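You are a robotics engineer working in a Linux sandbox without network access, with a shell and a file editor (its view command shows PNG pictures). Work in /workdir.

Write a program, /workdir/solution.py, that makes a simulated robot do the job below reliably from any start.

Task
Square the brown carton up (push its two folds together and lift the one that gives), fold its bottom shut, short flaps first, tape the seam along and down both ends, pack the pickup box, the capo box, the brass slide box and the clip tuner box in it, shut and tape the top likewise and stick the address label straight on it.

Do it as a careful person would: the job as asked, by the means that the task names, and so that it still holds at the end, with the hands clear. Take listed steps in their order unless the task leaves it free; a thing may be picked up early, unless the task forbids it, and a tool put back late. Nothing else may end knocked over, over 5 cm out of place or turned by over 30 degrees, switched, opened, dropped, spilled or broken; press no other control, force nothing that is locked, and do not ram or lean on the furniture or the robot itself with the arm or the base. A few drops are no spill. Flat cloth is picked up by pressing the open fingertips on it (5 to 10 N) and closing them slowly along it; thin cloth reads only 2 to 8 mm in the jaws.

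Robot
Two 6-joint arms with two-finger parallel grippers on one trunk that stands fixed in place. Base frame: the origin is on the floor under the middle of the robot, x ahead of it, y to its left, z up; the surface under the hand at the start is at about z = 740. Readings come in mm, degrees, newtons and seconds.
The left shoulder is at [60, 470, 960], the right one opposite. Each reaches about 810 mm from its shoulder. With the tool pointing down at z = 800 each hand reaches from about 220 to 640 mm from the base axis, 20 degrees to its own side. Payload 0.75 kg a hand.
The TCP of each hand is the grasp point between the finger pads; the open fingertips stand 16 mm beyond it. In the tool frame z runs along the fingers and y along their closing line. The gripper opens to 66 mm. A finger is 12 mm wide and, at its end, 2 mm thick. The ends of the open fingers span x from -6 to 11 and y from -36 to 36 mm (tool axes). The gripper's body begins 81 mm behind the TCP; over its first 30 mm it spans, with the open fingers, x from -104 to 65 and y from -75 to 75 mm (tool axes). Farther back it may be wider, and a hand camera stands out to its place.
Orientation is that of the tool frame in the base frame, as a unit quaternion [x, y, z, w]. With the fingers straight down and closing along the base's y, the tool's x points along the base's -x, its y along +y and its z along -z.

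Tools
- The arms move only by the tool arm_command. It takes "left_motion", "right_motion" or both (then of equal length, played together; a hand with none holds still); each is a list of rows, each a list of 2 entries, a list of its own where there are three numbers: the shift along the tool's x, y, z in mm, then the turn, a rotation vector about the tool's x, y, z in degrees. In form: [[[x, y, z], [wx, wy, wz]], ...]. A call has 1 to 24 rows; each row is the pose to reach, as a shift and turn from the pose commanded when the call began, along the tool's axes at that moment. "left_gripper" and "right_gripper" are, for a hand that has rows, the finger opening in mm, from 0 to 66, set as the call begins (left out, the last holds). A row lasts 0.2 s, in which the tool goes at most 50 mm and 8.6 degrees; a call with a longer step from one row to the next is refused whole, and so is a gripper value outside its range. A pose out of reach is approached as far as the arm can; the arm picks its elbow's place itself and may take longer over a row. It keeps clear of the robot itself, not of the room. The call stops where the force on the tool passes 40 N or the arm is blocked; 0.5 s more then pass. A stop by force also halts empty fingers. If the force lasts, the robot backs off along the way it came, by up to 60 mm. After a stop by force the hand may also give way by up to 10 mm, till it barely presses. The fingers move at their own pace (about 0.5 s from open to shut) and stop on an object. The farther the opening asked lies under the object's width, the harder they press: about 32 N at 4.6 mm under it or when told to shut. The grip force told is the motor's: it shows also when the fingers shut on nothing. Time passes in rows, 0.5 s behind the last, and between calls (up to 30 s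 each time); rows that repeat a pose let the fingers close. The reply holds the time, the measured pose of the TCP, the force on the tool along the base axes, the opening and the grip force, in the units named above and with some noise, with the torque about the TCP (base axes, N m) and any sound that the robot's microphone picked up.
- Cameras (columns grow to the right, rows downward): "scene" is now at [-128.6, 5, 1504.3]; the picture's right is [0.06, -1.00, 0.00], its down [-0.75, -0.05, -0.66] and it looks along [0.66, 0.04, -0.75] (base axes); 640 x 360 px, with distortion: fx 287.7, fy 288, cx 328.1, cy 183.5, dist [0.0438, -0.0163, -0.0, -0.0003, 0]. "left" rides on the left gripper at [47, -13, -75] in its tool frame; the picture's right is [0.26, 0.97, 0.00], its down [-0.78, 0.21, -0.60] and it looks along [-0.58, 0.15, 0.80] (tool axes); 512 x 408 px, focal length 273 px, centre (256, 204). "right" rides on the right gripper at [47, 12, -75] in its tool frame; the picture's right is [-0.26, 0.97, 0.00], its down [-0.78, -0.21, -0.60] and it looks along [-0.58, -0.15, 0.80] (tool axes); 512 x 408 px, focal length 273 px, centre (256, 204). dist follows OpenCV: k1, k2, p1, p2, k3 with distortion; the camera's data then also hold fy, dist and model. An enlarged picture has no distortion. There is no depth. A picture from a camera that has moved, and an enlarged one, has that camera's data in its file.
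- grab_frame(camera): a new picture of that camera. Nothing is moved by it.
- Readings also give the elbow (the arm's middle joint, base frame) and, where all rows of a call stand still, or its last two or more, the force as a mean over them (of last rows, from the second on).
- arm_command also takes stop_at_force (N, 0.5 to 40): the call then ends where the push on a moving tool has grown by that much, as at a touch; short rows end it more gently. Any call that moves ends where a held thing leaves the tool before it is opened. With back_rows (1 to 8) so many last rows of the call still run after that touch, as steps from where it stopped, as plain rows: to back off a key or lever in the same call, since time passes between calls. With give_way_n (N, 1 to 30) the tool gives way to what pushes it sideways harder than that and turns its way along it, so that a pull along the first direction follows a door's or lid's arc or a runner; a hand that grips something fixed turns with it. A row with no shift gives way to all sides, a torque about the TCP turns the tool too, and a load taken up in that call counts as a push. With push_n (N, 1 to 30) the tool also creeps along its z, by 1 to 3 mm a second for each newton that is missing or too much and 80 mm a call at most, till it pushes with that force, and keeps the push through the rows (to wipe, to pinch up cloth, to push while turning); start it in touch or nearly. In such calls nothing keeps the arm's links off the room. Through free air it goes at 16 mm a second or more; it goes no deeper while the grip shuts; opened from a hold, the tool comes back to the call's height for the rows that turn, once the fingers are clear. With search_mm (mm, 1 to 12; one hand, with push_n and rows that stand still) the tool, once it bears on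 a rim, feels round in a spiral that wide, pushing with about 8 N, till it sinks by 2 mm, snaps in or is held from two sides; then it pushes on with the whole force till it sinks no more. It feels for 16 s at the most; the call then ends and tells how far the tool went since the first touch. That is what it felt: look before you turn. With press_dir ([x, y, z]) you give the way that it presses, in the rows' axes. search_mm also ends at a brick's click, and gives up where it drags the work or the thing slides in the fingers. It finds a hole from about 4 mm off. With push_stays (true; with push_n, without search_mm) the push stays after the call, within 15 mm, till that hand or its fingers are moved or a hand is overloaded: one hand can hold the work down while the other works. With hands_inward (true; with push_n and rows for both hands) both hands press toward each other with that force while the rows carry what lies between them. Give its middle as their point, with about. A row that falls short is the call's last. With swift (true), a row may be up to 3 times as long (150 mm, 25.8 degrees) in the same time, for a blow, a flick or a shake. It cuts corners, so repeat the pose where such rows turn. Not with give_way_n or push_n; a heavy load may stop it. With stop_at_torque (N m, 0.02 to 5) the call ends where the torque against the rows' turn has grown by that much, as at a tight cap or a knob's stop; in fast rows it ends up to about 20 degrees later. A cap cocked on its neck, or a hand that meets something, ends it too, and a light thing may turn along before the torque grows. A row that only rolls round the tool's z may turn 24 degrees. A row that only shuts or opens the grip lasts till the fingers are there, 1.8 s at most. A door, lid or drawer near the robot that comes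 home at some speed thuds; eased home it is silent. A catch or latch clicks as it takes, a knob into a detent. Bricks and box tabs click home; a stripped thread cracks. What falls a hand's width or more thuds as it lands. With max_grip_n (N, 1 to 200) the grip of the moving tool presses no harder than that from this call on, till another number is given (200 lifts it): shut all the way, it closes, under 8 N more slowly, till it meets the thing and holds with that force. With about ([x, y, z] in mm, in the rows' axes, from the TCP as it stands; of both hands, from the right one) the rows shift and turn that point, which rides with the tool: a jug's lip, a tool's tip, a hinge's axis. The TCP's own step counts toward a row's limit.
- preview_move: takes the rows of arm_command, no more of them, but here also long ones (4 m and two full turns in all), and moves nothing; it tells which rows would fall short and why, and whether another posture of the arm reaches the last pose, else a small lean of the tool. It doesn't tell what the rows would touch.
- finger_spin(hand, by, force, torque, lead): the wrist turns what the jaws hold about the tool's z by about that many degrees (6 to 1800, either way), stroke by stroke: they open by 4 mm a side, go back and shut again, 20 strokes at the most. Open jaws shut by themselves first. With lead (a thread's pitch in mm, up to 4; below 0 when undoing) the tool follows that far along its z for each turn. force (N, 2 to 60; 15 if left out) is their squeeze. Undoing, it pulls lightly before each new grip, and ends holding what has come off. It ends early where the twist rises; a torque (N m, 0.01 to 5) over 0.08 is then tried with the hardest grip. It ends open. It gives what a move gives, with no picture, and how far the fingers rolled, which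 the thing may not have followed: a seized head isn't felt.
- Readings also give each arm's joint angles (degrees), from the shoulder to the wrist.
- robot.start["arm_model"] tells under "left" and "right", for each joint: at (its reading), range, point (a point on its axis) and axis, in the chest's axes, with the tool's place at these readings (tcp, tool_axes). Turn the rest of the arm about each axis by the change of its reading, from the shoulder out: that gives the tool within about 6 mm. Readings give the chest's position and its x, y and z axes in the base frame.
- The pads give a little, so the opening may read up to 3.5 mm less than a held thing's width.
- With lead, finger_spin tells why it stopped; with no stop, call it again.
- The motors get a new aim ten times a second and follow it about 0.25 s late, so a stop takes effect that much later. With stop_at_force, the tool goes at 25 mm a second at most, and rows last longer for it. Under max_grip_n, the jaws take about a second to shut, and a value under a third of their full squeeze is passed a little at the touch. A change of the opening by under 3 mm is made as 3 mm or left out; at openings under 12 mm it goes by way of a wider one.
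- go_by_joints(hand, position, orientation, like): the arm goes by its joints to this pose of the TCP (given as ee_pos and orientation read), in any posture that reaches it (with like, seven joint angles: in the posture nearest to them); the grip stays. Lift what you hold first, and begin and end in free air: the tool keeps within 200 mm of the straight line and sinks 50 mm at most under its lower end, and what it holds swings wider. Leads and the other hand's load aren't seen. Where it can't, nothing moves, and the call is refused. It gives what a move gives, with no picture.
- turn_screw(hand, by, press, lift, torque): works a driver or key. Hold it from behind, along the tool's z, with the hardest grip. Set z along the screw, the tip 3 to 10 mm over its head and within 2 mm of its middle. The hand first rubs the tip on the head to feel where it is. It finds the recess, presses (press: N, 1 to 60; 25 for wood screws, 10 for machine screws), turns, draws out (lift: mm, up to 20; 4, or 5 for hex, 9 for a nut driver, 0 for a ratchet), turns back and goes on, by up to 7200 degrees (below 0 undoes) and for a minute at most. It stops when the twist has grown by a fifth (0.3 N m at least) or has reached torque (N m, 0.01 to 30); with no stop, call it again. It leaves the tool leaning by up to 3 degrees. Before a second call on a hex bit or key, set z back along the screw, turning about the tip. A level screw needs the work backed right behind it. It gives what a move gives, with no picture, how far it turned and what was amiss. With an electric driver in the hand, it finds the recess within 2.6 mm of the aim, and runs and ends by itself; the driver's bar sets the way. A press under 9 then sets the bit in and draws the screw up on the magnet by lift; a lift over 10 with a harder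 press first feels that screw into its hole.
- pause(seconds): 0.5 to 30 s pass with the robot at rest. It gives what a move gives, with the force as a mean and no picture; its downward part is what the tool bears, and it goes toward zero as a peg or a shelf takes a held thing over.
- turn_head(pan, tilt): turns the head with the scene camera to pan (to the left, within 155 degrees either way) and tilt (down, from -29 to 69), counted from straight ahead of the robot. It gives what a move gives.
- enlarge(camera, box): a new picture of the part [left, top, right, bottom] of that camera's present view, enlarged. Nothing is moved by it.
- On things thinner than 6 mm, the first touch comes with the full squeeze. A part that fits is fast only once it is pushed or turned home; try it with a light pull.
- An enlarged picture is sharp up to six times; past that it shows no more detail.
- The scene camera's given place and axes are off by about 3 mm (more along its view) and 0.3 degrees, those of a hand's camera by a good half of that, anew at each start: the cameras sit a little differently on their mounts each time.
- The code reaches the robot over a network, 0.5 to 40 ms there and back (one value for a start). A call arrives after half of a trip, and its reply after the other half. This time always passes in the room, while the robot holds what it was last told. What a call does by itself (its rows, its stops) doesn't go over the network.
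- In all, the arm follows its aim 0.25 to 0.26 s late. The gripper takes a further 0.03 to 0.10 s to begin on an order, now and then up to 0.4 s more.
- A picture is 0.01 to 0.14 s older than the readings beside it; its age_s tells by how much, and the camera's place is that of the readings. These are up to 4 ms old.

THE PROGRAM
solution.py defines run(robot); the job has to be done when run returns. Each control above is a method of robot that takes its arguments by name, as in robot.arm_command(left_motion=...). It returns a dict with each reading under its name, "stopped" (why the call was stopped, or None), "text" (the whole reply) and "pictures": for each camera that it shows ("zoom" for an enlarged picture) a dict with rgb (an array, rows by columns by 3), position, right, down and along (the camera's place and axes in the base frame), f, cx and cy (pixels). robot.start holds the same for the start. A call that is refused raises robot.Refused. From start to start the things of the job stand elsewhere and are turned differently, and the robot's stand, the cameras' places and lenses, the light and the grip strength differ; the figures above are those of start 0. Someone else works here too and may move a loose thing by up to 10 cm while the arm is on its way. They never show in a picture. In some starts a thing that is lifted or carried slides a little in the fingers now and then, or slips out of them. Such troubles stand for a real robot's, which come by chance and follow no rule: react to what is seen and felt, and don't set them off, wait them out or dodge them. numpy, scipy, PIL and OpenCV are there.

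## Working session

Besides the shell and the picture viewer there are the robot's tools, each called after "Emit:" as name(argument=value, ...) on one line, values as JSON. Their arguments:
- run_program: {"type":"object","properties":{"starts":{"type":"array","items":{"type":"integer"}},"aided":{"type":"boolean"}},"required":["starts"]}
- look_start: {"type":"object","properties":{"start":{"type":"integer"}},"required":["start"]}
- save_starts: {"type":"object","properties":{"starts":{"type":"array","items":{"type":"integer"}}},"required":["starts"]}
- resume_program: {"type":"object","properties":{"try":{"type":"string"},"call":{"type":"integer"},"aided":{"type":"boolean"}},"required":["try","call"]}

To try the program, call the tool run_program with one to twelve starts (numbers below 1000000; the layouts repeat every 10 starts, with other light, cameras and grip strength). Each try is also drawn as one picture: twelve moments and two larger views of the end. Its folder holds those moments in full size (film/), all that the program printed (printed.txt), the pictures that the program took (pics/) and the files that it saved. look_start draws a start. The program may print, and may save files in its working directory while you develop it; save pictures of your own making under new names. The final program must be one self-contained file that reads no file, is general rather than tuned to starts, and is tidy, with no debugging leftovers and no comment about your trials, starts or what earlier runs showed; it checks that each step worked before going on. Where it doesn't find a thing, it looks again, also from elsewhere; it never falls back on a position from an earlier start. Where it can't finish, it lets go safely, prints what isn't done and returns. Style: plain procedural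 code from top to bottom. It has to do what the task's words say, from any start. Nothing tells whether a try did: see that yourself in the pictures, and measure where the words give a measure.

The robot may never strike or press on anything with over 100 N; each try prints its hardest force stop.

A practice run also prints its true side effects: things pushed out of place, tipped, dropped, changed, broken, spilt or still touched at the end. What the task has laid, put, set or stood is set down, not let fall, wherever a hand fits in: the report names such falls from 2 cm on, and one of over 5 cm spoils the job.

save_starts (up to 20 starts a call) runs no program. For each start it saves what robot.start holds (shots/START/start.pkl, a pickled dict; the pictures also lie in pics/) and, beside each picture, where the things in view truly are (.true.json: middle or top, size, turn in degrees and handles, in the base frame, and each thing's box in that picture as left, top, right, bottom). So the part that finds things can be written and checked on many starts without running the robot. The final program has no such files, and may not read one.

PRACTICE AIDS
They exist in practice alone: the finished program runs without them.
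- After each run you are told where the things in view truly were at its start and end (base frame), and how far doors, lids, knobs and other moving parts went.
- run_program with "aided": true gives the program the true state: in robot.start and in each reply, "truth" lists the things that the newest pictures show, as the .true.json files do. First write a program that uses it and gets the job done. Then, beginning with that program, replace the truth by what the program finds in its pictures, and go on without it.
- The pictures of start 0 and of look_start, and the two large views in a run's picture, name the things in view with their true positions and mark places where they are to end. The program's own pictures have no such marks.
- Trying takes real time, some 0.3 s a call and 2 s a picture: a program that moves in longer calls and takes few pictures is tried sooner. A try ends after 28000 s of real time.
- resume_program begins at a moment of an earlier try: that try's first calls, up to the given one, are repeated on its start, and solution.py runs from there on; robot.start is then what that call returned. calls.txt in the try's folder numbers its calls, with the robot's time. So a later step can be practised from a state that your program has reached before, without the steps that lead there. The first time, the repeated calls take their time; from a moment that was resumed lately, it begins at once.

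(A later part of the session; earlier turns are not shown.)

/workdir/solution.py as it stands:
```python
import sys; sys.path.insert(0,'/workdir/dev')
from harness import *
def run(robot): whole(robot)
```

```bash
cd /workdir; cat src/*.py > solution.py; awk 'length>120' solution.py | wc -l; python3 -c "import ast;ast.parse(open('solution.py').read())"; python3 -m pyflakes solution.py 2>&1 | head; cat src/10_base.py
```

```text
0
python3.13: No module named pyflakes
"""Set up the flat carton, pack the four boxes in it, tape it shut and label it.

Lengths are in mm, angles in degrees, forces in N. Poses are 4 x 4 matrices in the base frame.
"""
from itertools import cycle, product
from types import SimpleNamespace

import cv2
import numpy as np
from scipy.optimize import least_squares, minimize
from scipy.spatial.transform import Rotation

HANDS = ("left", "right")
SIDE = {"left": 1, "right": -1}
TABLE = 740.0
X, Y, UP = np.eye(3)
TIP = np.array([0.0, 0.0, 16.0])

# What the program knows about the robot and the room; filled in by run().
S = SimpleNamespace()


class Failed(Exception):
    """A step could not be done."""


def need(condition, what):
    if not condition:
        raise Failed(what)


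# ---------------------------------------------------------------- geometry

def vec(*values):
    return np.array(values, float)


def unit(v):
    return v / np.linalg.norm(v)


def sin(angle):
    return np.sin(np.radians(angle))


def cos(angle):
    return np.cos(np.radians(angle))


def wrap(angle, period=360):
    return (angle + period / 2) % period - period / 2


def heading(angle):
    return vec(cos(angle), sin(angle), 0)


def bearing(v):
    return np.degrees(np.arctan2(v[1], v[0]))


def turn(axis, angle=1.0):
    """Rotation about a unit axis by an angle, or by a rotation vector alone."""
    return cv2.Rodrigues(np.radians(axis * angle))[0]


def turn_vector(rotation):
    return Rotation.from_matrix(rotation).as_rotvec(degrees=True)


def pose(position, rotation=np.eye(3)):
    result = np.eye(4)
    result[:3, :3], result[:3, 3] = rotation, position
    return result


def place(frame, points):
    return np.asarray(points, float) @ frame[:3, :3].T + frame[:3, 3]


def inverse(frame):
    return pose(-frame[:3, 3] @ frame[:3, :3], frame[:3, :3].T)


def shifted(frame, shift):
    return pose(frame[:3, 3] + shift, frame[:3, :3])


def apart(first, last):
    return np.linalg.norm(first[:3, 3] - last[:3, 3])


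def turned(first, last):
    return np.linalg.norm(turn_vector(last[:3, :3] @ first[:3, :3].T))


def between(first, last, share):
    """The pose that is that share of the straight way from one to another."""
    spin = turn_vector(last[:3, :3] @ first[:3, :3].T)
    return pose(first[:3, 3] * (1 - share) + last[:3, 3] * share, turn(spin, share) @ first[:3, :3])


def flat_pose(x, y, yaw, z=TABLE):
    return pose((x, y, z), turn(UP, yaw))


def axes(along, closing):
    """Tool axes from the direction of the fingers and, roughly, their closing line."""
    z = unit(along)
    y = unit(closing - z * (closing @ z))
    return np.column_stack([np.cross(y, z), y, z])


def pointing(yaw, pitch=0.0):
    """Tool axes with the fingers swung up from straight down toward the bearing yaw."""
    return axes(heading(yaw) * sin(pitch) - UP * cos(pitch), heading(yaw + 90))


def tip_at(point, rotation):
    return pose(point - rotation @ TIP, rotation)


# ---------------------------------------------------------------- model of the arms

UPPER_ARM, FOREARM, WRIST, CRANK = 305.9, 300.0, 199.7, 11.22
LIMITS = vec([-175, -104, 2, -175, -105, -175], [108, 70, 178, 175, 126, 175])
STIFFNESS = vec(80, 250, 250, 60, 100, 20)          # N m per radian
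FRICTION = vec(0.28, 0.1, 0.21, 0.09, 0.1, 0.36)    # degrees of lag without load
READ_JOINTS = [0, 1, 3, 4, 5, 6]


def shoulder(hand):
    return vec(60, 470 * SIDE[hand], 960)


def chain(hand, joints):
    """The tool's pose, and each joint's axis and a point on it."""
    s = -SIDE[hand]
    waist = turn(UP, s * joints[0])
    forearm = waist @ turn(Y, joints[1] + joints[2])
    rolled = forearm @ turn(UP, s * joints[3])
    tool = rolled @ turn(Y, joints[4]) @ turn(UP, s * joints[5])
    root = shoulder(hand)
    elbow = root + waist @ turn(Y, joints[1] + CRANK)[:, 2] * UPPER_ARM
    wrist = elbow + forearm[:, 2] * FOREARM
    lines = np.array([s * UP, waist[:, 1], waist[:, 1], s * forearm[:, 2], rolled[:, 1], s * tool[:, 2]])
    return pose(wrist + tool[:, 2] * WRIST, tool), lines, np.array([root, root, elbow, wrist, wrist, wrist])


def read_pose(hand, joints):
    """The tool's pose as the robot reckons it."""
    return chain(hand, joints)[0]


def tool_pose(hand, joints):
    """The tool's true pose at these true joint angles."""
    return S.base[hand] @ read_pose(hand, joints)


def joints_for(hand, goal, near=None):
    """Joint angles for a pose: those nearest to near, else with the wrist bent down. None if too far."""
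    s, goal = -SIDE[hand], inverse(S.base[hand]) @ goal
    wrist = place(goal, -WRIST * UP) - shoulder(hand)
    reach = np.linalg.norm(wrist)
    if not 60 < reach < UPPER_ARM + FOREARM - 3:
        return None
    waist, drop = bearing(wrist), np.degrees(np.arccos(wrist[2] / reach))
    a, b = (np.degrees(np.arccos((m * m + reach * reach - n * n) / (2 * m * reach)))
            for m, n in ((UPPER_ARM, FOREARM), (FOREARM, UPPER_ARM)))
    rest = (turn(UP, waist) @ turn(Y, drop + b)).T @ goal[:3, :3]
    down = vec(s * waist, drop - a - CRANK, a + b + CRANK, s * bearing(rest[:, 2]),
               np.degrees(np.arccos(np.clip(rest[2, 2], -1, 1))), s * bearing((-rest[2, 0], rest[2, 1])))
    if near is None:
        return down
    options = [near + wrap(q - near) for q in (down, down * vec(1, 1, 1, 1, -1, 1) + vec(0, 0, 0, 180, 0, 180))]
    return min(options, key=lambda q: np.abs(q - near).sum())


def joint_margin(hand, joints):
    """How many degrees a posture is from the joint limits and from a straight wrist or elbow."""
    if joints is None:
        return -99.0
    read = joints - S.offset[hand]
    return min((read - LIMITS[0]).min(), (LIMITS[1] - read).min(), abs(read[4]) - 5, read[2] - 20)


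def path_joints(hand, poses, near=None):
    """The first posture for a sequence of poses, and the smallest joint margin along it."""
    first = joints = joints_for(hand, poses[0], near)
    margin = joint_margin(hand, joints)
    for goal in poses[1:]:
        if joints is not None:
            joints = joints_for(hand, goal, joints)
            margin = min(margin, joint_margin(hand, joints))
    return first, margin


def spring_lead(hand, joints, force):
    """How far each joint has to be led to bear its load and the force, and its friction lag."""
    tool, lines, points = chain(hand, joints)

    def torque(point, pull):
        return (lines * np.cross(point - points, pull)).sum(1) / 1000

    own = (torque(points[2], 3.65 * UP) * vec(1, 1, 0, 0, 0, 0) + torque(points[3], 3.74 * UP)
           + torque(place(tool, (-10, 0, 100 - WRIST)), 4.86 * UP))
    weight, middle = S.load[hand]
    extra = torque(place(tool, middle), weight * UP) + torque(place(tool, S.contact[hand]), force)
    return np.degrees((own + extra) / STIFFNESS), FRICTION + 0.275 * np.degrees(np.abs(2 * own + extra) / STIFFNESS)


# ---------------------------------------------------------------- keeping clear

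def hand_points(gap):
    """Points on the outline of the fingers and the gripper's body, in the tool frame."""
    points = [(x, s * (gap / 2 + 2 + 0.4 * back), 16 - back) for s in (1, -1) for back in (0, 12, 25, 45, 66)
              for x in (-2 - 0.38 * back, 9 + 0.3 * back)]
    points += [(x, y, z) for y in (-76, -38, 0, 38, 76) for x, z in ((-20, -74), (20, -74), (-36, -100), (30, -100))]
    points += [(x, y, z) for x, z in ((58, -72), (66, -84), (-62, -113), (-102, -94), (-116, -120), (-75, -140),
                                      (30, -200), (-35, -200)) for y in (-25, 0, 25)]
    return np.array(points, float)


def block(frame, size):
    """An obstacle: a box of that size standing on the frame's origin."""
    return frame, np.asarray(size, float)


def clearance(points, blocks):
    """The smallest distance of the points from the blocks, below zero inside one."""
    least = 999.0
    for frame, size in blocks:
        out = np.abs(place(inverse(frame), points) - UP * size / 2) - size / 2
        least = min(least, (np.linalg.norm(np.maximum(out, 0), axis=1) + np.minimum(out.max(1), 0)).min())
    return least


def arm_points(hand, joints):
    tool, _, points = chain(hand, joints)
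    forearm = np.linspace(points[2], points[3], 7) - 35 * UP
    return place(S.base[hand], np.vstack([place(tool, hand_points(S.gap[hand])), place(tool, S.held[hand]), forearm]))


def other(hand):
    return HANDS[hand == "left"]


def room_for(hand, postures):
    """The smallest clearance of the arm in these postures from the room and from the other arm."""
    points = np.vstack([arm_points(hand, joints) for joints in postures])
    partner = arm_points(other(hand), S.joints[other(hand)])
    return min(clearance(points, S.blocks.values()), np.linalg.norm(points[:, None] - partner, axis=2).min() - 35)


# ---------------------------------------------------------------- moving

def read_joints(hand):
    return np.array(S.reading[hand + "_joint angles"])[READ_JOINTS]


def actual(hand):
    """Where the tool truly is."""
    joints = read_joints(hand)
    read = pose(S.reading[hand + "_ee_pos"], Rotation.from_quat(S.reading[hand + "_orientation"]).as_matrix())
    return tool_pose(hand, joints + S.offset[hand]) @ inverse(read_pose(hand, joints)) @ read


def aim(hand):
    """Where the tool is meant to be."""
    return tool_pose(hand, S.joints[hand])


def lag(hand):
    """How far the tool is from where it is meant to be."""
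    return actual(hand)[:3, 3] - aim(hand)[:3, 3]


def gap_of(hand):
    return S.reading[hand + "_finger_gap"]


def adopt_reading(hand):
    """Carry on from where the arm stands, as the robot does after a stop."""
    S.joints[hand], S.force[hand], S.way[hand] = read_joints(hand) + S.offset[hand], np.zeros(3), np.zeros(6)
    S.sent[hand] = read_pose(hand, read_joints(hand) + spring_lead(hand, S.joints[hand], np.zeros(3))[0])
    S.adrift.add(hand)


def anchor_command(hand):
    """Give the arm an absolute command where it stands, since rows are only relative to the last one."""
    adopt_reading(hand)
    S.reading = S.robot.go_by_joints(hand=hand, position=S.sent[hand][:3, 3].tolist(),
                                     orientation=Rotation.from_matrix(S.sent[hand][:3, :3]).as_quat().tolist(),
                                     like=np.insert(read_joints(hand), 2, 0).tolist())
    S.adrift.discard(hand)


def commands_for(hand, steps):
    """The poses to command so that the soft arm truly follows these (joints, force) steps, and its joints' ways."""
    last, way = S.joints[hand] + spring_lead(hand, S.joints[hand], S.force[hand])[0], S.way[hand]
    commands = []
    for joints, force in steps:
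        lead, friction = spring_lead(hand, joints, force)
        way, last = np.clip(way + (joints + lead - last) / 0.15, -1, 1), joints + lead
        commands.append((read_pose(hand, np.clip(last - S.offset[hand] + way * friction, *LIMITS)), way))
    return commands


def rows_fit(hand, commands):
    poses = [S.sent[hand]] + [command for command, _ in commands]
    return all(apart(a, b) < 49 and turned(a, b) < 8.4 for a, b in zip(poses, poses[1:]))


def halved(hand, steps):
    pairs = zip([(S.joints[hand], S.force[hand])] + steps, steps)
    return [step for a, b in pairs for step in (((a[0] + b[0]) / 2, (a[1] + b[1]) / 2), b)]


def play(steps, grips, options):
    """Send equally long lists of (joints, force) steps. Returns why they were stopped, or None."""
    for _ in range(3):
        commands = {hand: commands_for(hand, steps[hand]) for hand in steps}
        if all(rows_fit(hand, commands[hand]) for hand in steps):
            break
        steps = {hand: halved(hand, steps[hand]) for hand in steps}
    else:
        raise Failed("a move was too abrupt for the arm")
    for start in range(0, len(next(iter(steps.values()))), 24):
        request = dict(options)
        for hand in steps:
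            rows = [inverse(S.sent[hand]) @ command for command, _ in commands[hand][start:start + 24]]
            request[hand + "_motion"] = [[row[:3, 3].tolist(), turn_vector(row[:3, :3]).tolist()] for row in rows]
            if hand in grips:
                request[hand + "_gripper"] = S.gap[hand] = float(grips[hand])
        S.reading = S.robot.arm_command(**request)
        S.heard += S.reading.get("heard") or ""
        stopped = S.reading["stopped"] or next((key for key in S.reading if "out of reach" in key), None)
        for hand in steps:
            S.joints[hand], S.force[hand] = steps[hand][start:start + 24][-1]
            S.sent[hand], S.way[hand] = commands[hand][start:start + 24][-1]
        for hand in HANDS if S.reading["stopped"] else steps if stopped or "push_n" in options else ():
            adopt_reading(hand)
        if stopped:
            return stopped
    return None


def move(left=None, right=None, step=25.0, swing=6.0, hold=0, grips=None, **options):
    """Move along straight lines through waypoints, each a pose or a pair of pose and force to exert.

    step and swing are the most mm and degrees per row. Returns why the move was stopped, or None.
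    """
    grips = grips or {}
    ways = {hand: way for hand, way in zip(HANDS, (left, right)) if way is not None or hand in grips}
    for hand, way in ways.items():
        way = [(aim(hand), S.force[hand])] + ([] if way is None else way if isinstance(way, list) else [way])
        ways[hand] = [point if isinstance(point, tuple) else (point, np.zeros(3)) for point in way]
    steps = {hand: [] for hand in ways}
    for index in range(max(2, *map(len, ways.values())) - 1):
        legs = {hand: (way[min(index, len(way) - 1)], way[min(index + 1, len(way) - 1)]) for hand, way in ways.items()}
        count = max(max(apart(a[0], b[0]) / step, turned(a[0], b[0]) / swing, np.linalg.norm(b[1] - a[1]) / 3, 1)
                    for a, b in legs.values())
        for hand, (a, b) in legs.items():
            for t in np.linspace(0, 1, int(np.ceil(count)) + 1)[1:]:
                joints = joints_for(hand, between(a[0], b[0], t), steps[hand][-1][0] if steps[hand] else S.joints[hand])
                need(joints is not None, f"the {hand} hand cannot reach far enough")
                steps[hand].append((joints, a[1] * (1 - t) + b[1] * t))
    return play({hand: rows + rows[-1:] * hold for hand, rows in steps.items()}, grips, options)


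def grip(hand, gap, **options):
    move(grips={hand: gap}, hold=3, **options)


def nudge(hand, *shifts, **options):
    """Shift the tool, without force, through these offsets from where it is meant to be."""
    return move(**{hand: [shifted(aim(hand), shift) for shift in shifts]}, **options)


def push(hand, direction, force, goal=None, **options):
    """Let the tool feel its way in a direction till it pushes with that force, and keep it up on the way to goal."""
    return move(**{hand: goal or aim(hand)}, push_n=force, press_dir=(direction @ S.sent[hand][:3, :3]).tolist(),
                **options)


def sweep(hand, start, end, pace):
    """Postures on the straight line in joint space, close enough together to be rows."""
    coarse = [tool_pose(hand, joints) for joints in np.linspace(start, end, 9)]
    count = 8 * max(max(apart(a, b) / 36, turned(a, b) / 6.2) for a, b in zip(coarse, coarse[1:]))
    count = int(np.ceil(max(count, np.abs(end - start).max() / 9, 1e-3) / pace))
    return list(np.linspace(start, end, count + 1)[1:])


def raised(hand, joints, height):
    """The posture with the tool that much higher, drawn in toward the shoulder as far as need be."""
    tool = tool_pose(hand, joints)
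    inward = unit((shoulder(hand) - place(tool, -WRIST * UP)) * vec(1, 1, 0))
    for pull in range(0, height + 1, 20):
        higher = joints_for(hand, shifted(tool, UP * height + inward * pull), joints)
        if higher is not None and higher[2] > 30:
            return np.r_[higher[:3], higher[3:] if joint_margin(hand, higher) > 2 else joints[3:]]
    return joints


def travel(hand, goal, gap=None, pace=1.0):
    """Take the arm through free air to a pose or a posture, as high over the things as it has to."""
    end = joints_for(hand, goal) if goal.ndim == 2 else goal
    need(joint_margin(hand, end) > 0, f"the {hand} hand cannot take the pose that it needs")
    if hand in S.adrift:
        anchor_command(hand)
    start = S.joints[hand]
    enough = min(30, room_for(hand, [start]) - 2, room_for(hand, [end]) - 2)
    routes = []
    for first, last in ((0, 0), (0, 2), (2, 0), (2, 2), (0, 5), (5, 0), (2, 5), (5, 2), (5, 5), (8, 8)):
        stops = [raised(hand, start, 36 * k) for k in range(first + 1)]
        stops += [raised(hand, end, 36 * k) for k in range(last, -1, -1)]
        legs = [sweep(hand, a, b, pace) for a, b in zip(stops, stops[1:])]
        room = room_for(hand, sum(legs, []))
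        routes.append((max(enough - room, 0) + max(22 - room_for(hand, legs[first]), 0) / 4, room, sum(legs, [])))
        if routes[-1][0] == 0:
            break
    _, room, route = min(routes, key=lambda entry: entry[0])
    need(room >= min(enough, 5), f"there is no free way for the {hand} hand")
    stopped = play({hand: [(joints, np.zeros(3)) for joints in route]}, {} if gap is None else {hand: gap}, {})
    if stopped and np.abs(S.joints[hand] - start).max() > 5:
        return travel(hand, end, pace=pace)
    need(not stopped, f"the {hand} arm was stopped on its way: {stopped}")


def park(*hands):
    """Take hands out of the head camera's view of the table."""
    for hand in hands:
        travel(hand, pose((270, 500 * SIDE[hand], 1100), pointing(0)))
```

```bash
cd /workdir; cat src/20_cam.py src/30_see.py src/40_find.py
```

```text
# ---------------------------------------------------------------- cameras

def as_view(picture, camera="scene"):
    rotation = Rotation.from_matrix(np.column_stack([picture[k] for k in ("right", "down", "along")])).as_matrix()
    return SimpleNamespace(rgb=np.asarray(picture["rgb"]), frame=pose(picture["position"], rotation),
                           f=picture["f"], centre=vec(picture["cx"], picture["cy"]) - 0.5, camera=camera)


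def corrected(view, error):
    return SimpleNamespace(**{**vars(view), "frame": error @ view.frame})


def project(view, points):
    local = place(inverse(view.frame), points)
    return view.centre + view.f * local[..., :2] / np.maximum(local[..., 2:], 1)


def on_plane(view, pixels, point, normal=UP):
    """Where the rays through the pixels meet a plane."""
    flat = (np.asarray(pixels, float) - view.centre) / view.f
    rays = flat @ view.frame[:3, :2].T + view.frame[:3, 2]
    origin = view.frame[:3, 3]
    return origin + rays * ((point - origin) @ normal / (rays @ normal))[..., None]


def look(point, height):
    """An enlarged picture from the head camera that is so many mm high at a point."""
    size = np.array(S.head.rgb.shape[1::-1])
    half = size * min(height * S.head.f / place(inverse(S.head.frame), point)[2] / size[1], 1) / 2
    middle = np.clip(project(S.head, point), half, size - half)
    reply = S.robot.enlarge(camera="scene", box=[int(v) for v in np.r_[middle - half, middle + half]])
    return corrected(as_view(reply["pictures"]["zoom"]), S.head_error)


def camera_error(hand, joints):
    return tool_pose(hand, joints + S.offset[hand]) @ S.mount_error[hand] @ inverse(read_pose(hand, joints))


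def hand_picture(hand):
    """A picture from a hand's camera. It is older than the readings, so the arm first has to come to rest."""
    S.reading = S.robot.pause(seconds=0.5)
    return as_view(S.robot.grab_frame(camera=hand)["pictures"][hand], hand)


def hand_look(hand):
    """A picture from a hand's camera, with the place where that camera truly is."""
    view = hand_picture(hand)
    return corrected(view, camera_error(hand, read_joints(hand)))


def grey(view):
    return cv2.cvtColor(view.rgb, cv2.COLOR_RGB2GRAY)


def local_contrast(image):
    mean = cv2.GaussianBlur(image.astype(np.float32), (0, 0), 8)
    return np.clip(128 + 200 * (image - mean) / (mean + 10), 0, 255).astype(np.uint8)


# ---------------------------------------------------------------- calibration

LEAFLET_LEAN = 30
# Places and rolls of a hand's camera, on its own side, from which it looks at the leaflet.
STATIONS = (((430, 50, 1000), 135), ((300, 100, 1150), 180), ((300, 100, 1150), 0), ((300, 300, 980), -90),
            ((430, 330, 1100), 180), ((430, 330, 1100), 90), ((300, 300, 980), 90))


def find_leaflet(aside):
    """The middle of the leaflet: the densest patch of print behind the work."""
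    view = look(vec(730, aside, 860), 560)
    corners = cv2.goodFeaturesToTrack(local_contrast(grey(view)), 400, 0.05, 3)[:, 0]
    points = on_plane(view, corners, UP * 870)
    near = np.linalg.norm(points[:, None] - points, axis=2) < 220
    return np.median(points[near[near.sum(1).argmax()]], axis=0)


def match_print(reference, view):
    """Pixels of the same flat print in two pictures, or None."""
    first, second = grey(reference), grey(view)
    sift = cv2.SIFT_create(2000, contrastThreshold=0.02)
    (keys_a, marks_a), (keys_b, marks_b) = sift.detectAndCompute(first, None), sift.detectAndCompute(second, None)
    pairs = [m for m, n in cv2.BFMatcher().knnMatch(marks_b, marks_a, k=2) if m.distance < 0.8 * n.distance]
    here = np.float32([keys_a[m.trainIdx].pt for m in pairs])
    there = np.float32([keys_b[m.queryIdx].pt for m in pairs])
    corners = cv2.goodFeaturesToTrack(first, 400, 0.03, 6)[:, 0]
    for tolerance in (2.0, 0.6, 0.6):
        mapping, fits = cv2.findHomography(here, there, cv2.RANSAC, tolerance) if len(here) >= 15 else (None, None)
        if mapping is None or fits.sum() < 15:
            return None
        result = here[fits[:, 0] > 0], there[fits[:, 0] > 0]
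        warped = cv2.warpPerspective(second, mapping, first.shape[::-1], flags=cv2.WARP_INVERSE_MAP | cv2.INTER_CUBIC)
        moved, found, error = cv2.calcOpticalFlowPyrLK(local_contrast(cv2.GaussianBlur(first, (0, 0), 0.9)),
                                                       local_contrast(warped), corners, None, maxLevel=1)
        good = (found[:, 0] > 0) & (error[:, 0] < 15)
        here, there = corners[good], cv2.perspectiveTransform(moved[None], mapping)[0][good]
    return result if len(result[0]) >= 30 else None


def fit_errors(reference, middle, shots, touches):
    """Find the errors of the head camera and of each arm's mount, joints and camera. Returns the misfit in pixels."""
    spread = np.r_[3, 3, 3, 0.3, 0.3, 0.3, 30, 0.1, 100,
                   [2, 1, 1, 4, 4, 4, 2, 2, 2, 0.2, 0.2, 0.2, 4, 4, 4, 0.5, 0.5, 0.5] * 2]

    def adopt(values):
        x = values * spread
        S.head_error = pose(reference.frame[:3, 3] + x[:3], turn(x[3:6])) @ pose(-reference.frame[:3, 3])
        for hand, y in zip(HANDS, x[9:].reshape(2, 18)):
            S.joints[hand], S.offset[hand] = S.joints[hand] + y[:6] - S.offset[hand], y[:6]
            S.mount_error[hand] = pose(y[6:9], turn(y[9:12]))
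            S.base[hand] = pose(shoulder(hand) + y[12:15], turn(y[15:])) @ pose(-shoulder(hand))
        leaning = turn(UP, x[6]) @ turn(Y, LEAFLET_LEAN + x[7])
        return middle + leaning[:, 0] * x[8], leaning

    def printed(pixels, point, leaning):
        return on_plane(corrected(reference, S.head_error), pixels, point, leaning[:, 0])

    def misfit(values):
        plane = adopt(values)
        errors = [(project(corrected(view, camera_error(hand, joints)), printed(here, *plane)) - there).ravel()
                  * 6 / np.sqrt(len(here)) for hand, joints, view, here, there in shots]
        heights = [place(tool_pose(hand, joints + S.offset[hand]), TIP)[2] - TABLE for hand, joints in touches]
        return np.r_[values, heights, np.concatenate(errors)]

    values = least_squares(misfit, least_squares(misfit, np.zeros(len(spread))).x, loss="soft_l1").x
    point, leaning = adopt(values)
    centre = printed(np.vstack([shot[3] for shot in shots]), point, leaning).mean(0)
    S.leaflet = flat_pose(*(centre - leaning[:, 2] * (centre[2] - TABLE) / leaning[2, 2])[:2], bearing(leaning[:, 0]))
    return np.linalg.norm(misfit(values)[len(values) + len(touches):]) / 6 / np.sqrt(len(shots))


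def shoot_leaflet(hand, reference, middle):
    """Pictures of the leaflet from a hand in several postures, matched with the head camera's."""
    shots = []
    for (x, y, z), spin in STATIONS:
        eye = vec(min(x, middle[0] - 290), y * SIDE[hand] + middle[1] / 2, z)
        camera = pose(eye, axes(middle - eye, -UP) @ turn(UP, spin * SIDE[hand]))
        joints = joints_for(hand, camera @ inverse(S.mount[hand]))
        if joint_margin(hand, joints) > 3 and room_for(hand, [joints]) > 20:
            travel(hand, joints, gap=66)
            view = hand_picture(hand)
            matched = match_print(reference, view)
            if matched:
                shots.append((hand, read_joints(hand), view, *matched))
    park(hand)
    return shots


def feel_table(hand):
    """Joint readings at which the fingertips rest on bare spots of the table, which also set the camera's white."""
    touches = []
    for wish in ((300, 250), (560, 250)):
        view = look(vec(440, 330 * SIDE[hand], TABLE), 520)
        bare = cv2.distanceTransform(colours(view)["table"].astype(np.uint8), cv2.DIST_L2, 3)
        spots = on_plane(view, np.argwhere(bare > 26)[::5, ::-1], UP * TABLE)
        for spot in sorted(spots, key=lambda spot: np.linalg.norm(spot[:2] - vec(1, SIDE[hand]) * wish))[:300]:
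            above = tip_at(spot + UP * 110, pointing(0))
            if joint_margin(hand, joints_for(hand, above)) > 3 and room_for(hand, [joints_for(hand, above)]) > 15:
                travel(hand, above, gap=0)
                S.white[hand] = white_point(hand_picture(hand))
                if not nudge(hand, -UP * 92, step=12):
                    push(hand, -UP, 3, hold=12)
                    touches += [(hand, read_joints(hand))] * bool(abs(place(actual(hand), TIP)[2] - TABLE) < 14)
                move(**{hand: above})
                break
        park(hand)
    return touches


def calibrate():
    """Find how far the arms truly are from their readings, by the leaflet's print and the table's top."""
    S.blocks["things"] = block(flat_pose(600, 0, 0), (900, 1400, 90))
    park(*HANDS)
    S.robot.turn_head(pan=0, tilt=45)
    S.head = as_view(S.robot.grab_frame(camera="scene")["pictures"]["scene"])
    S.white["scene"] = white_point(look(vec(480, 0, TABLE), 900))
    for aside in (0, -250, 250):
        S.head_error = np.eye(4)
        middle = find_leaflet(aside)
        S.blocks["leaflet"] = block(flat_pose(middle[0] + 20, middle[1], 0), (260, 480, 270))
        reference = look(middle, 420)
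        shots = [shoot_leaflet(hand, reference, middle) for hand in HANDS]
        if min(map(len, shots)) >= 4 and fit_errors(reference, middle, sum(shots, []), []) < 1.5:
            break
    else:
        raise Failed("the arms could not be calibrated on the leaflet")
    S.blocks["leaflet"] = block(S.leaflet @ pose(0, turn(Y, LEAFLET_LEAN)) @ pose(X * 80), (160, 480, 315))
    fit_errors(reference, middle, sum(shots, []), feel_table("left") + feel_table("right"))
    del S.blocks["things"]


# ---------------------------------------------------------------- colours and outlines

# Ranges of hue (degrees) and saturation, in logarithmic colour ratios with white at zero.
COLOURS = {"table": (-175, -130, 0.16, 0.37), "green": (-165, -128, 0.37, 9), "blue": (115, 160, 0.2, 9),
           "red": (-25, 12, 0.45, 9), "brown": (-80, -38, 0.21, 0.56), "orange": (-68, -45, 0.56, 9),
           "yellow": (-90, -70, 0.6, 9)}


def colour_ratios(view):
    light = np.log(cv2.GaussianBlur(view.rgb.astype(np.float32), (0, 0), 0.8) + 4)
    return np.dstack([light[..., 0] - light[..., 1], light[..., 2] - light[..., 1], light[..., 1]])


def white_point(view):
    """The colour ratios and brightness that white has in a picture, judged by the table as its least red area."""
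    ratios = colour_ratios(view)
    table = np.abs(ratios[..., 0] - np.percentile(ratios[..., 0], 14)) < 0.06
    return np.median(ratios[table], axis=0) + (0.23, 0.12, 0.84)


def colours(view):
    """A mask for each colour, and for white and dark."""
    ratios = colour_ratios(view) - S.white[view.camera]
    hue, strength = np.degrees(np.arctan2(ratios[..., 1], ratios[..., 0])), np.hypot(ratios[..., 0], ratios[..., 1])
    masks = {name: (hue > a) & (hue <= b) & (strength > c) & (strength <= d) for name, (a, b, c, d) in COLOURS.items()}
    masks["white"] = (strength < 0.16) & (ratios[..., 2] > -0.6)
    masks["dark"] = (strength < 0.2) & (ratios[..., 2] < -0.85) & ~masks["table"]
    return masks


def prism(section, low, high):
    """The faces of a prism over a convex section with an even number of corners, as quadrangles."""
    bottom, top = (np.c_[section, np.full(len(section), z)] for z in (low, high))
    sides = [[bottom[i - 1], bottom[i], top[i], top[i - 1]] for i in range(len(section))]
    caps = [ring[[i, i + 1, -i - 2, -i - 1]] for ring in (bottom, top) for i in range(len(section) // 2 - 1)]
    return np.array(sides + caps)


def cuboid(size, x=0.0, y=0.0, low=0.0):
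    return prism(vec([1, 1], [-1, 1], [-1, -1], [1, -1]) * size[:2] / 2 + (x, y), low, low + size[2])


def drum(x, y, radius, low, high):
    angles = np.arange(0, 360, 22.5)
    return prism(np.c_[x + radius * cos(angles), y + radius * sin(angles)], low, high)


def outline(view, faces):
    """The pixels that these faces cover."""
    mask = np.zeros(view.rgb.shape[:2], np.uint8)
    for corners in np.round(project(view, faces) * 16).clip(-1e6, 1e6).astype(np.int32):
        cv2.fillConvexPoly(mask, corners, 1, cv2.LINE_8, 4)
    return mask


def in_picture(view, points):
    pixels = project(view, points)
    return ((pixels > 1) & (pixels < vec(*view.rgb.shape[1::-1]) - 2)).all()


def covered(view, faces, weights):
    """The sum of the weights over the pixels that the faces cover."""
    mask = outline(view, faces)
    return cv2.mean(weights, mask)[0] * cv2.countNonZero(mask)


def climb(merit, start, steps, rounds=2):
    """The values near start with the highest merit; steps gives the scale of each."""
    best = np.array(start, float)
    for k in range(rounds):
        simplex = np.vstack([np.zeros(len(best)), np.eye(len(best)) * (-0.5) ** k])
        found = minimize(lambda x: -merit(best + x * steps), simplex[0], method="Nelder-Mead",
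                         options={"initial_simplex": simplex, "xatol": 0.03, "fatol": 1e9, "adaptive": True})
        best = best + found.x * steps
    return best, -found.fun


def blobs(view, mask, height, least):
    """The patches of a mask that cover at least so many mm^2 of a level plane, largest first, as points."""
    mask = cv2.morphologyEx(mask.astype(np.uint8), cv2.MORPH_OPEN, np.ones((2, 2)))
    mask = cv2.morphologyEx(mask, cv2.MORPH_CLOSE, np.ones((5, 5)))
    found = []
    for contour in cv2.findContours(mask, cv2.RETR_EXTERNAL, cv2.CHAIN_APPROX_NONE)[0]:
        points = on_plane(view, contour[:, 0], UP * height)[:, :2].astype(np.float32)
        found.append((cv2.contourArea(points), points))
    return [points for area, points in sorted(found, key=lambda entry: -entry[0]) if area >= least]


def rectangle(points):
    """The middle, length, width and bearing of the smallest rectangle round the points."""
    middle, (a, b), angle = cv2.minAreaRect(points)
    return vec(*middle), max(a, b), min(a, b), angle if a >= b else angle + 90


# ---------------------------------------------------------------- the things on the table

BOXES = {"pickup": ("blue", vec(95, 54, 36)), "capo": ("red", vec(95, 50, 26)),
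         "brass slide": ("yellow", vec(72, 34, 34)), "clip tuner": ("green", vec(68, 52, 30))}
LABEL, LABEL_HEIGHT = vec(114, 76, 0), 815.0
# The tape gun's frame has its origin in the roller, x from the handle to the roller, z along the axle.
ROLL_AT = vec(-106, 59, 0)
ROLL, HANDLE = drum(*ROLL_AT[:2], 54, -24, 24), cuboid(vec(126, 22, 32), -229, 33.6, -16)
HUB = drum(*ROLL_AT[:2], 34, 24, 24)


def evidence(masks, *names):
    """Per pixel: 1 for these colours, 0 for print and for what may be the robot, -1 for other colours."""
    mine = np.any([masks[name] for name in names], axis=0)
    foreign = np.any([masks[name] for name in COLOURS if name not in names], axis=0)
    return mine.astype(np.float32) - foreign


def fit_lying(view, parts, guesses):
    """The place on the table where parts, each a pair of faces and pixel weights, fit best, and how well."""
    def merit(values):
        return sum(covered(view, place(flat_pose(*values), faces), weights) for faces, weights in parts)

    values, score = climb(merit, max(guesses, key=merit), vec(5, 5, 5))
    frame = flat_pose(*values)
    seen = sum(covered(view, place(frame, faces), np.maximum(np.abs(weights), 0.2)) for faces, weights in parts)
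    return frame, score / max(seen, 1)


def refit(view, frame, size, weights):
    """The shift and turn in its own frame with which a block fits best, and the mean weight that it then covers."""
    weights = weights.astype(np.float32)

    def faces(values):
        return place(frame @ flat_pose(*values, 0), cuboid(size))

    change, score = climb(lambda values: covered(view, faces(values), weights) - np.sum((values * (2, 1, 1)) ** 2),
                          np.zeros(3), vec(4, 4, 3))
    return change, score / max(outline(view, faces(change)).sum(), 1)


def on_table(points, margin=0):
    """Whether a patch lies on the part of the table that is in front of the leaflet or beside it."""
    middle = np.r_[points.mean(0), TABLE]
    ahead, aside, _ = place(inverse(S.leaflet), middle)
    return 150 < middle[0] < 850 and abs(middle[1]) < 680 and (ahead < -margin or abs(aside) > 230 + ahead * 0.25)


def find_box(view, name, floor=TABLE):
    """The pose and size of a box as it lies, on whichever face, or None."""
    colour, size = BOXES[name]
    weights = evidence(colours(view), colour)
    if S.gun is not None:
        weights[outline(view, place(S.gun, np.vstack([ROLL, HANDLE * (1.02, 1, 1.3)]))) > 0] = 0
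    found = []
    for points in [points for points in blobs(view, weights > 0, floor + 15, 700) if on_table(points)][:2]:
        hull = cv2.convexHull(points)[:, 0]
        weights[cv2.erode(outline(view, [np.c_[hull, np.full(len(hull), floor + 15)]]), np.ones((5, 5))) > 0] = 1
        guesses = [np.r_[points.mean(0) + (shift, 0), yaw] for yaw in range(0, 180, 15) for shift in (0, -15)]
        for bonus, lying in ((1.05, size), (1, size[[0, 2, 1]]), (1, size[[1, 2, 0]])):
            faces = cuboid(lying, low=floor - TABLE)
            frame, quality = fit_lying(view, [(faces, weights)], guesses)
            found.append((bonus * covered(view, place(frame, faces), weights), quality, frame, lying))
    _, quality, frame, lying = max(found, key=lambda entry: entry[0], default=(0, 0, None, None))
    return block(shifted(frame, UP * (floor - TABLE)), lying) if quality > 0.6 else None


def find_gun(view):
    """The pose of the tape gun lying on its side, or None. The red hub tells its roll from the tape on the carton."""
    masks, level = colours(view), pose(UP * 29 - ROLL_AT)
    red = evidence(masks, "red")
    parts = [(place(level, ROLL), evidence(masks, "orange", "red")), (place(level, HANDLE), red)]
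    for points in blobs(view, masks["orange"], TABLE + 30, 4000)[:4]:
        frame, quality = fit_lying(view, parts, [np.r_[points.mean(0), yaw] for yaw in range(0, 360, 5)])
        hub, handle = (covered(view, place(frame @ level, faces), red) for faces in (HUB, HANDLE))
        if quality > 0.6 and hub >= 0 and handle > 0:
            return frame @ level
    return None


def find_label(view):
    """The middle of the label on its feeder, with x from the free end into the feeder, or None."""
    masks = colours(view)
    around = masks["table"] | masks["brown"]
    feeder, dark = cuboid(vec(120, 118, 75), 26), (~(around | masks["white"])).astype(np.float32) - around
    patches = cv2.morphologyEx(masks["white"].astype(np.uint8), cv2.MORPH_CLOSE, np.ones((5, 5)))
    for points in blobs(view, cv2.morphologyEx(patches, cv2.MORPH_OPEN, np.ones((11, 11))), LABEL_HEIGHT, 6000):
        middle, length, width, yaw = rectangle(points)
        whole = in_picture(view, np.c_[points, np.full(len(points), LABEL_HEIGHT)])
        if whole and abs(length - LABEL[0]) < 15 and -15 < width - LABEL[1] < 30 and on_table(points, 40):
            weights = np.where(masks["white"], 1, -1).astype(np.float32)
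            weights[outline(view, place(flat_pose(*middle, yaw, LABEL_HEIGHT), cuboid(LABEL * 0.88))) > 0] = 1
            frame = fit_lying(view, [(cuboid(LABEL, low=LABEL_HEIGHT - TABLE), weights)], [np.r_[middle, yaw]])[0]
            ends = frame, frame @ flat_pose(0, 0, 180, 0)
            frame = max(ends, key=lambda end: covered(view, place(end, feeder), dark))
            if cv2.mean(dark, outline(view, place(frame, feeder)))[0] > 0.2:
                return shifted(frame, UP * (LABEL_HEIGHT - TABLE))
    return None


def seek(finder, near=None, height=520):
    """What the finder sees: near a point first, then anywhere on the table, at last from the hands."""
    for point in [near] * (near is not None) + [vec(440, y, TABLE) for y in (0, -360, 360)]:
        found = finder(look(point, height if point is near else 520))
        if found is not None:
            return found
    for hand in [hand for hand in HANDS if hand not in S.busy]:
        for y in (380, 150):
            travel(hand, pose((330, y * SIDE[hand], 1050), pointing(-SIDE[hand] * 30, 10)), gap=66)
            found = finder(hand_look(hand))
            park(hand)
            if found is not None:
                return found
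    return None


def gun_pose():
    """Where the tape gun is, on the table or in the right hand."""
    return actual("right") @ inverse(S.gun_grip) if S.gun is None else S.gun


def note_gun(frame):
    S.gun = frame
    S.blocks["roll"] = block(frame @ pose(ROLL_AT - UP * 29), (104, 104, 54))
    S.blocks["handle"] = block(frame @ pose((-231, 33.6, -29)), (130, 22, 46))
    S.blocks["roller"] = block(frame @ pose((-25, 15, -29)), (80, 60, 56))


def survey():
    """Find the tape gun, the label and the boxes that are not packed yet."""
    park(*HANDS)
    views = [look(vec(440, y, TABLE), 520) for y in (-360, 360)]

    def locate(name, finder, views):
        found = next((found for found in map(finder, views) if found is not None), None)
        found = seek(finder) if found is None else found
        need(found is not None, f"the {name} was not found")
        return found

    note_gun(locate("tape gun", find_gun, views))
    S.label = locate("label", find_label, views[::-1])
    S.blocks["feeder"] = block(S.label @ pose((24, 0, TABLE - LABEL_HEIGHT)), (124, 118, 75))
    S.blocks["label"] = block(S.label @ pose((-42, 0, TABLE - LABEL_HEIGHT)), (34, 80, 78))
    for name in S.unpacked:
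        S.blocks[name] = locate(name + " box", lambda view: find_box(view, name), views)
```

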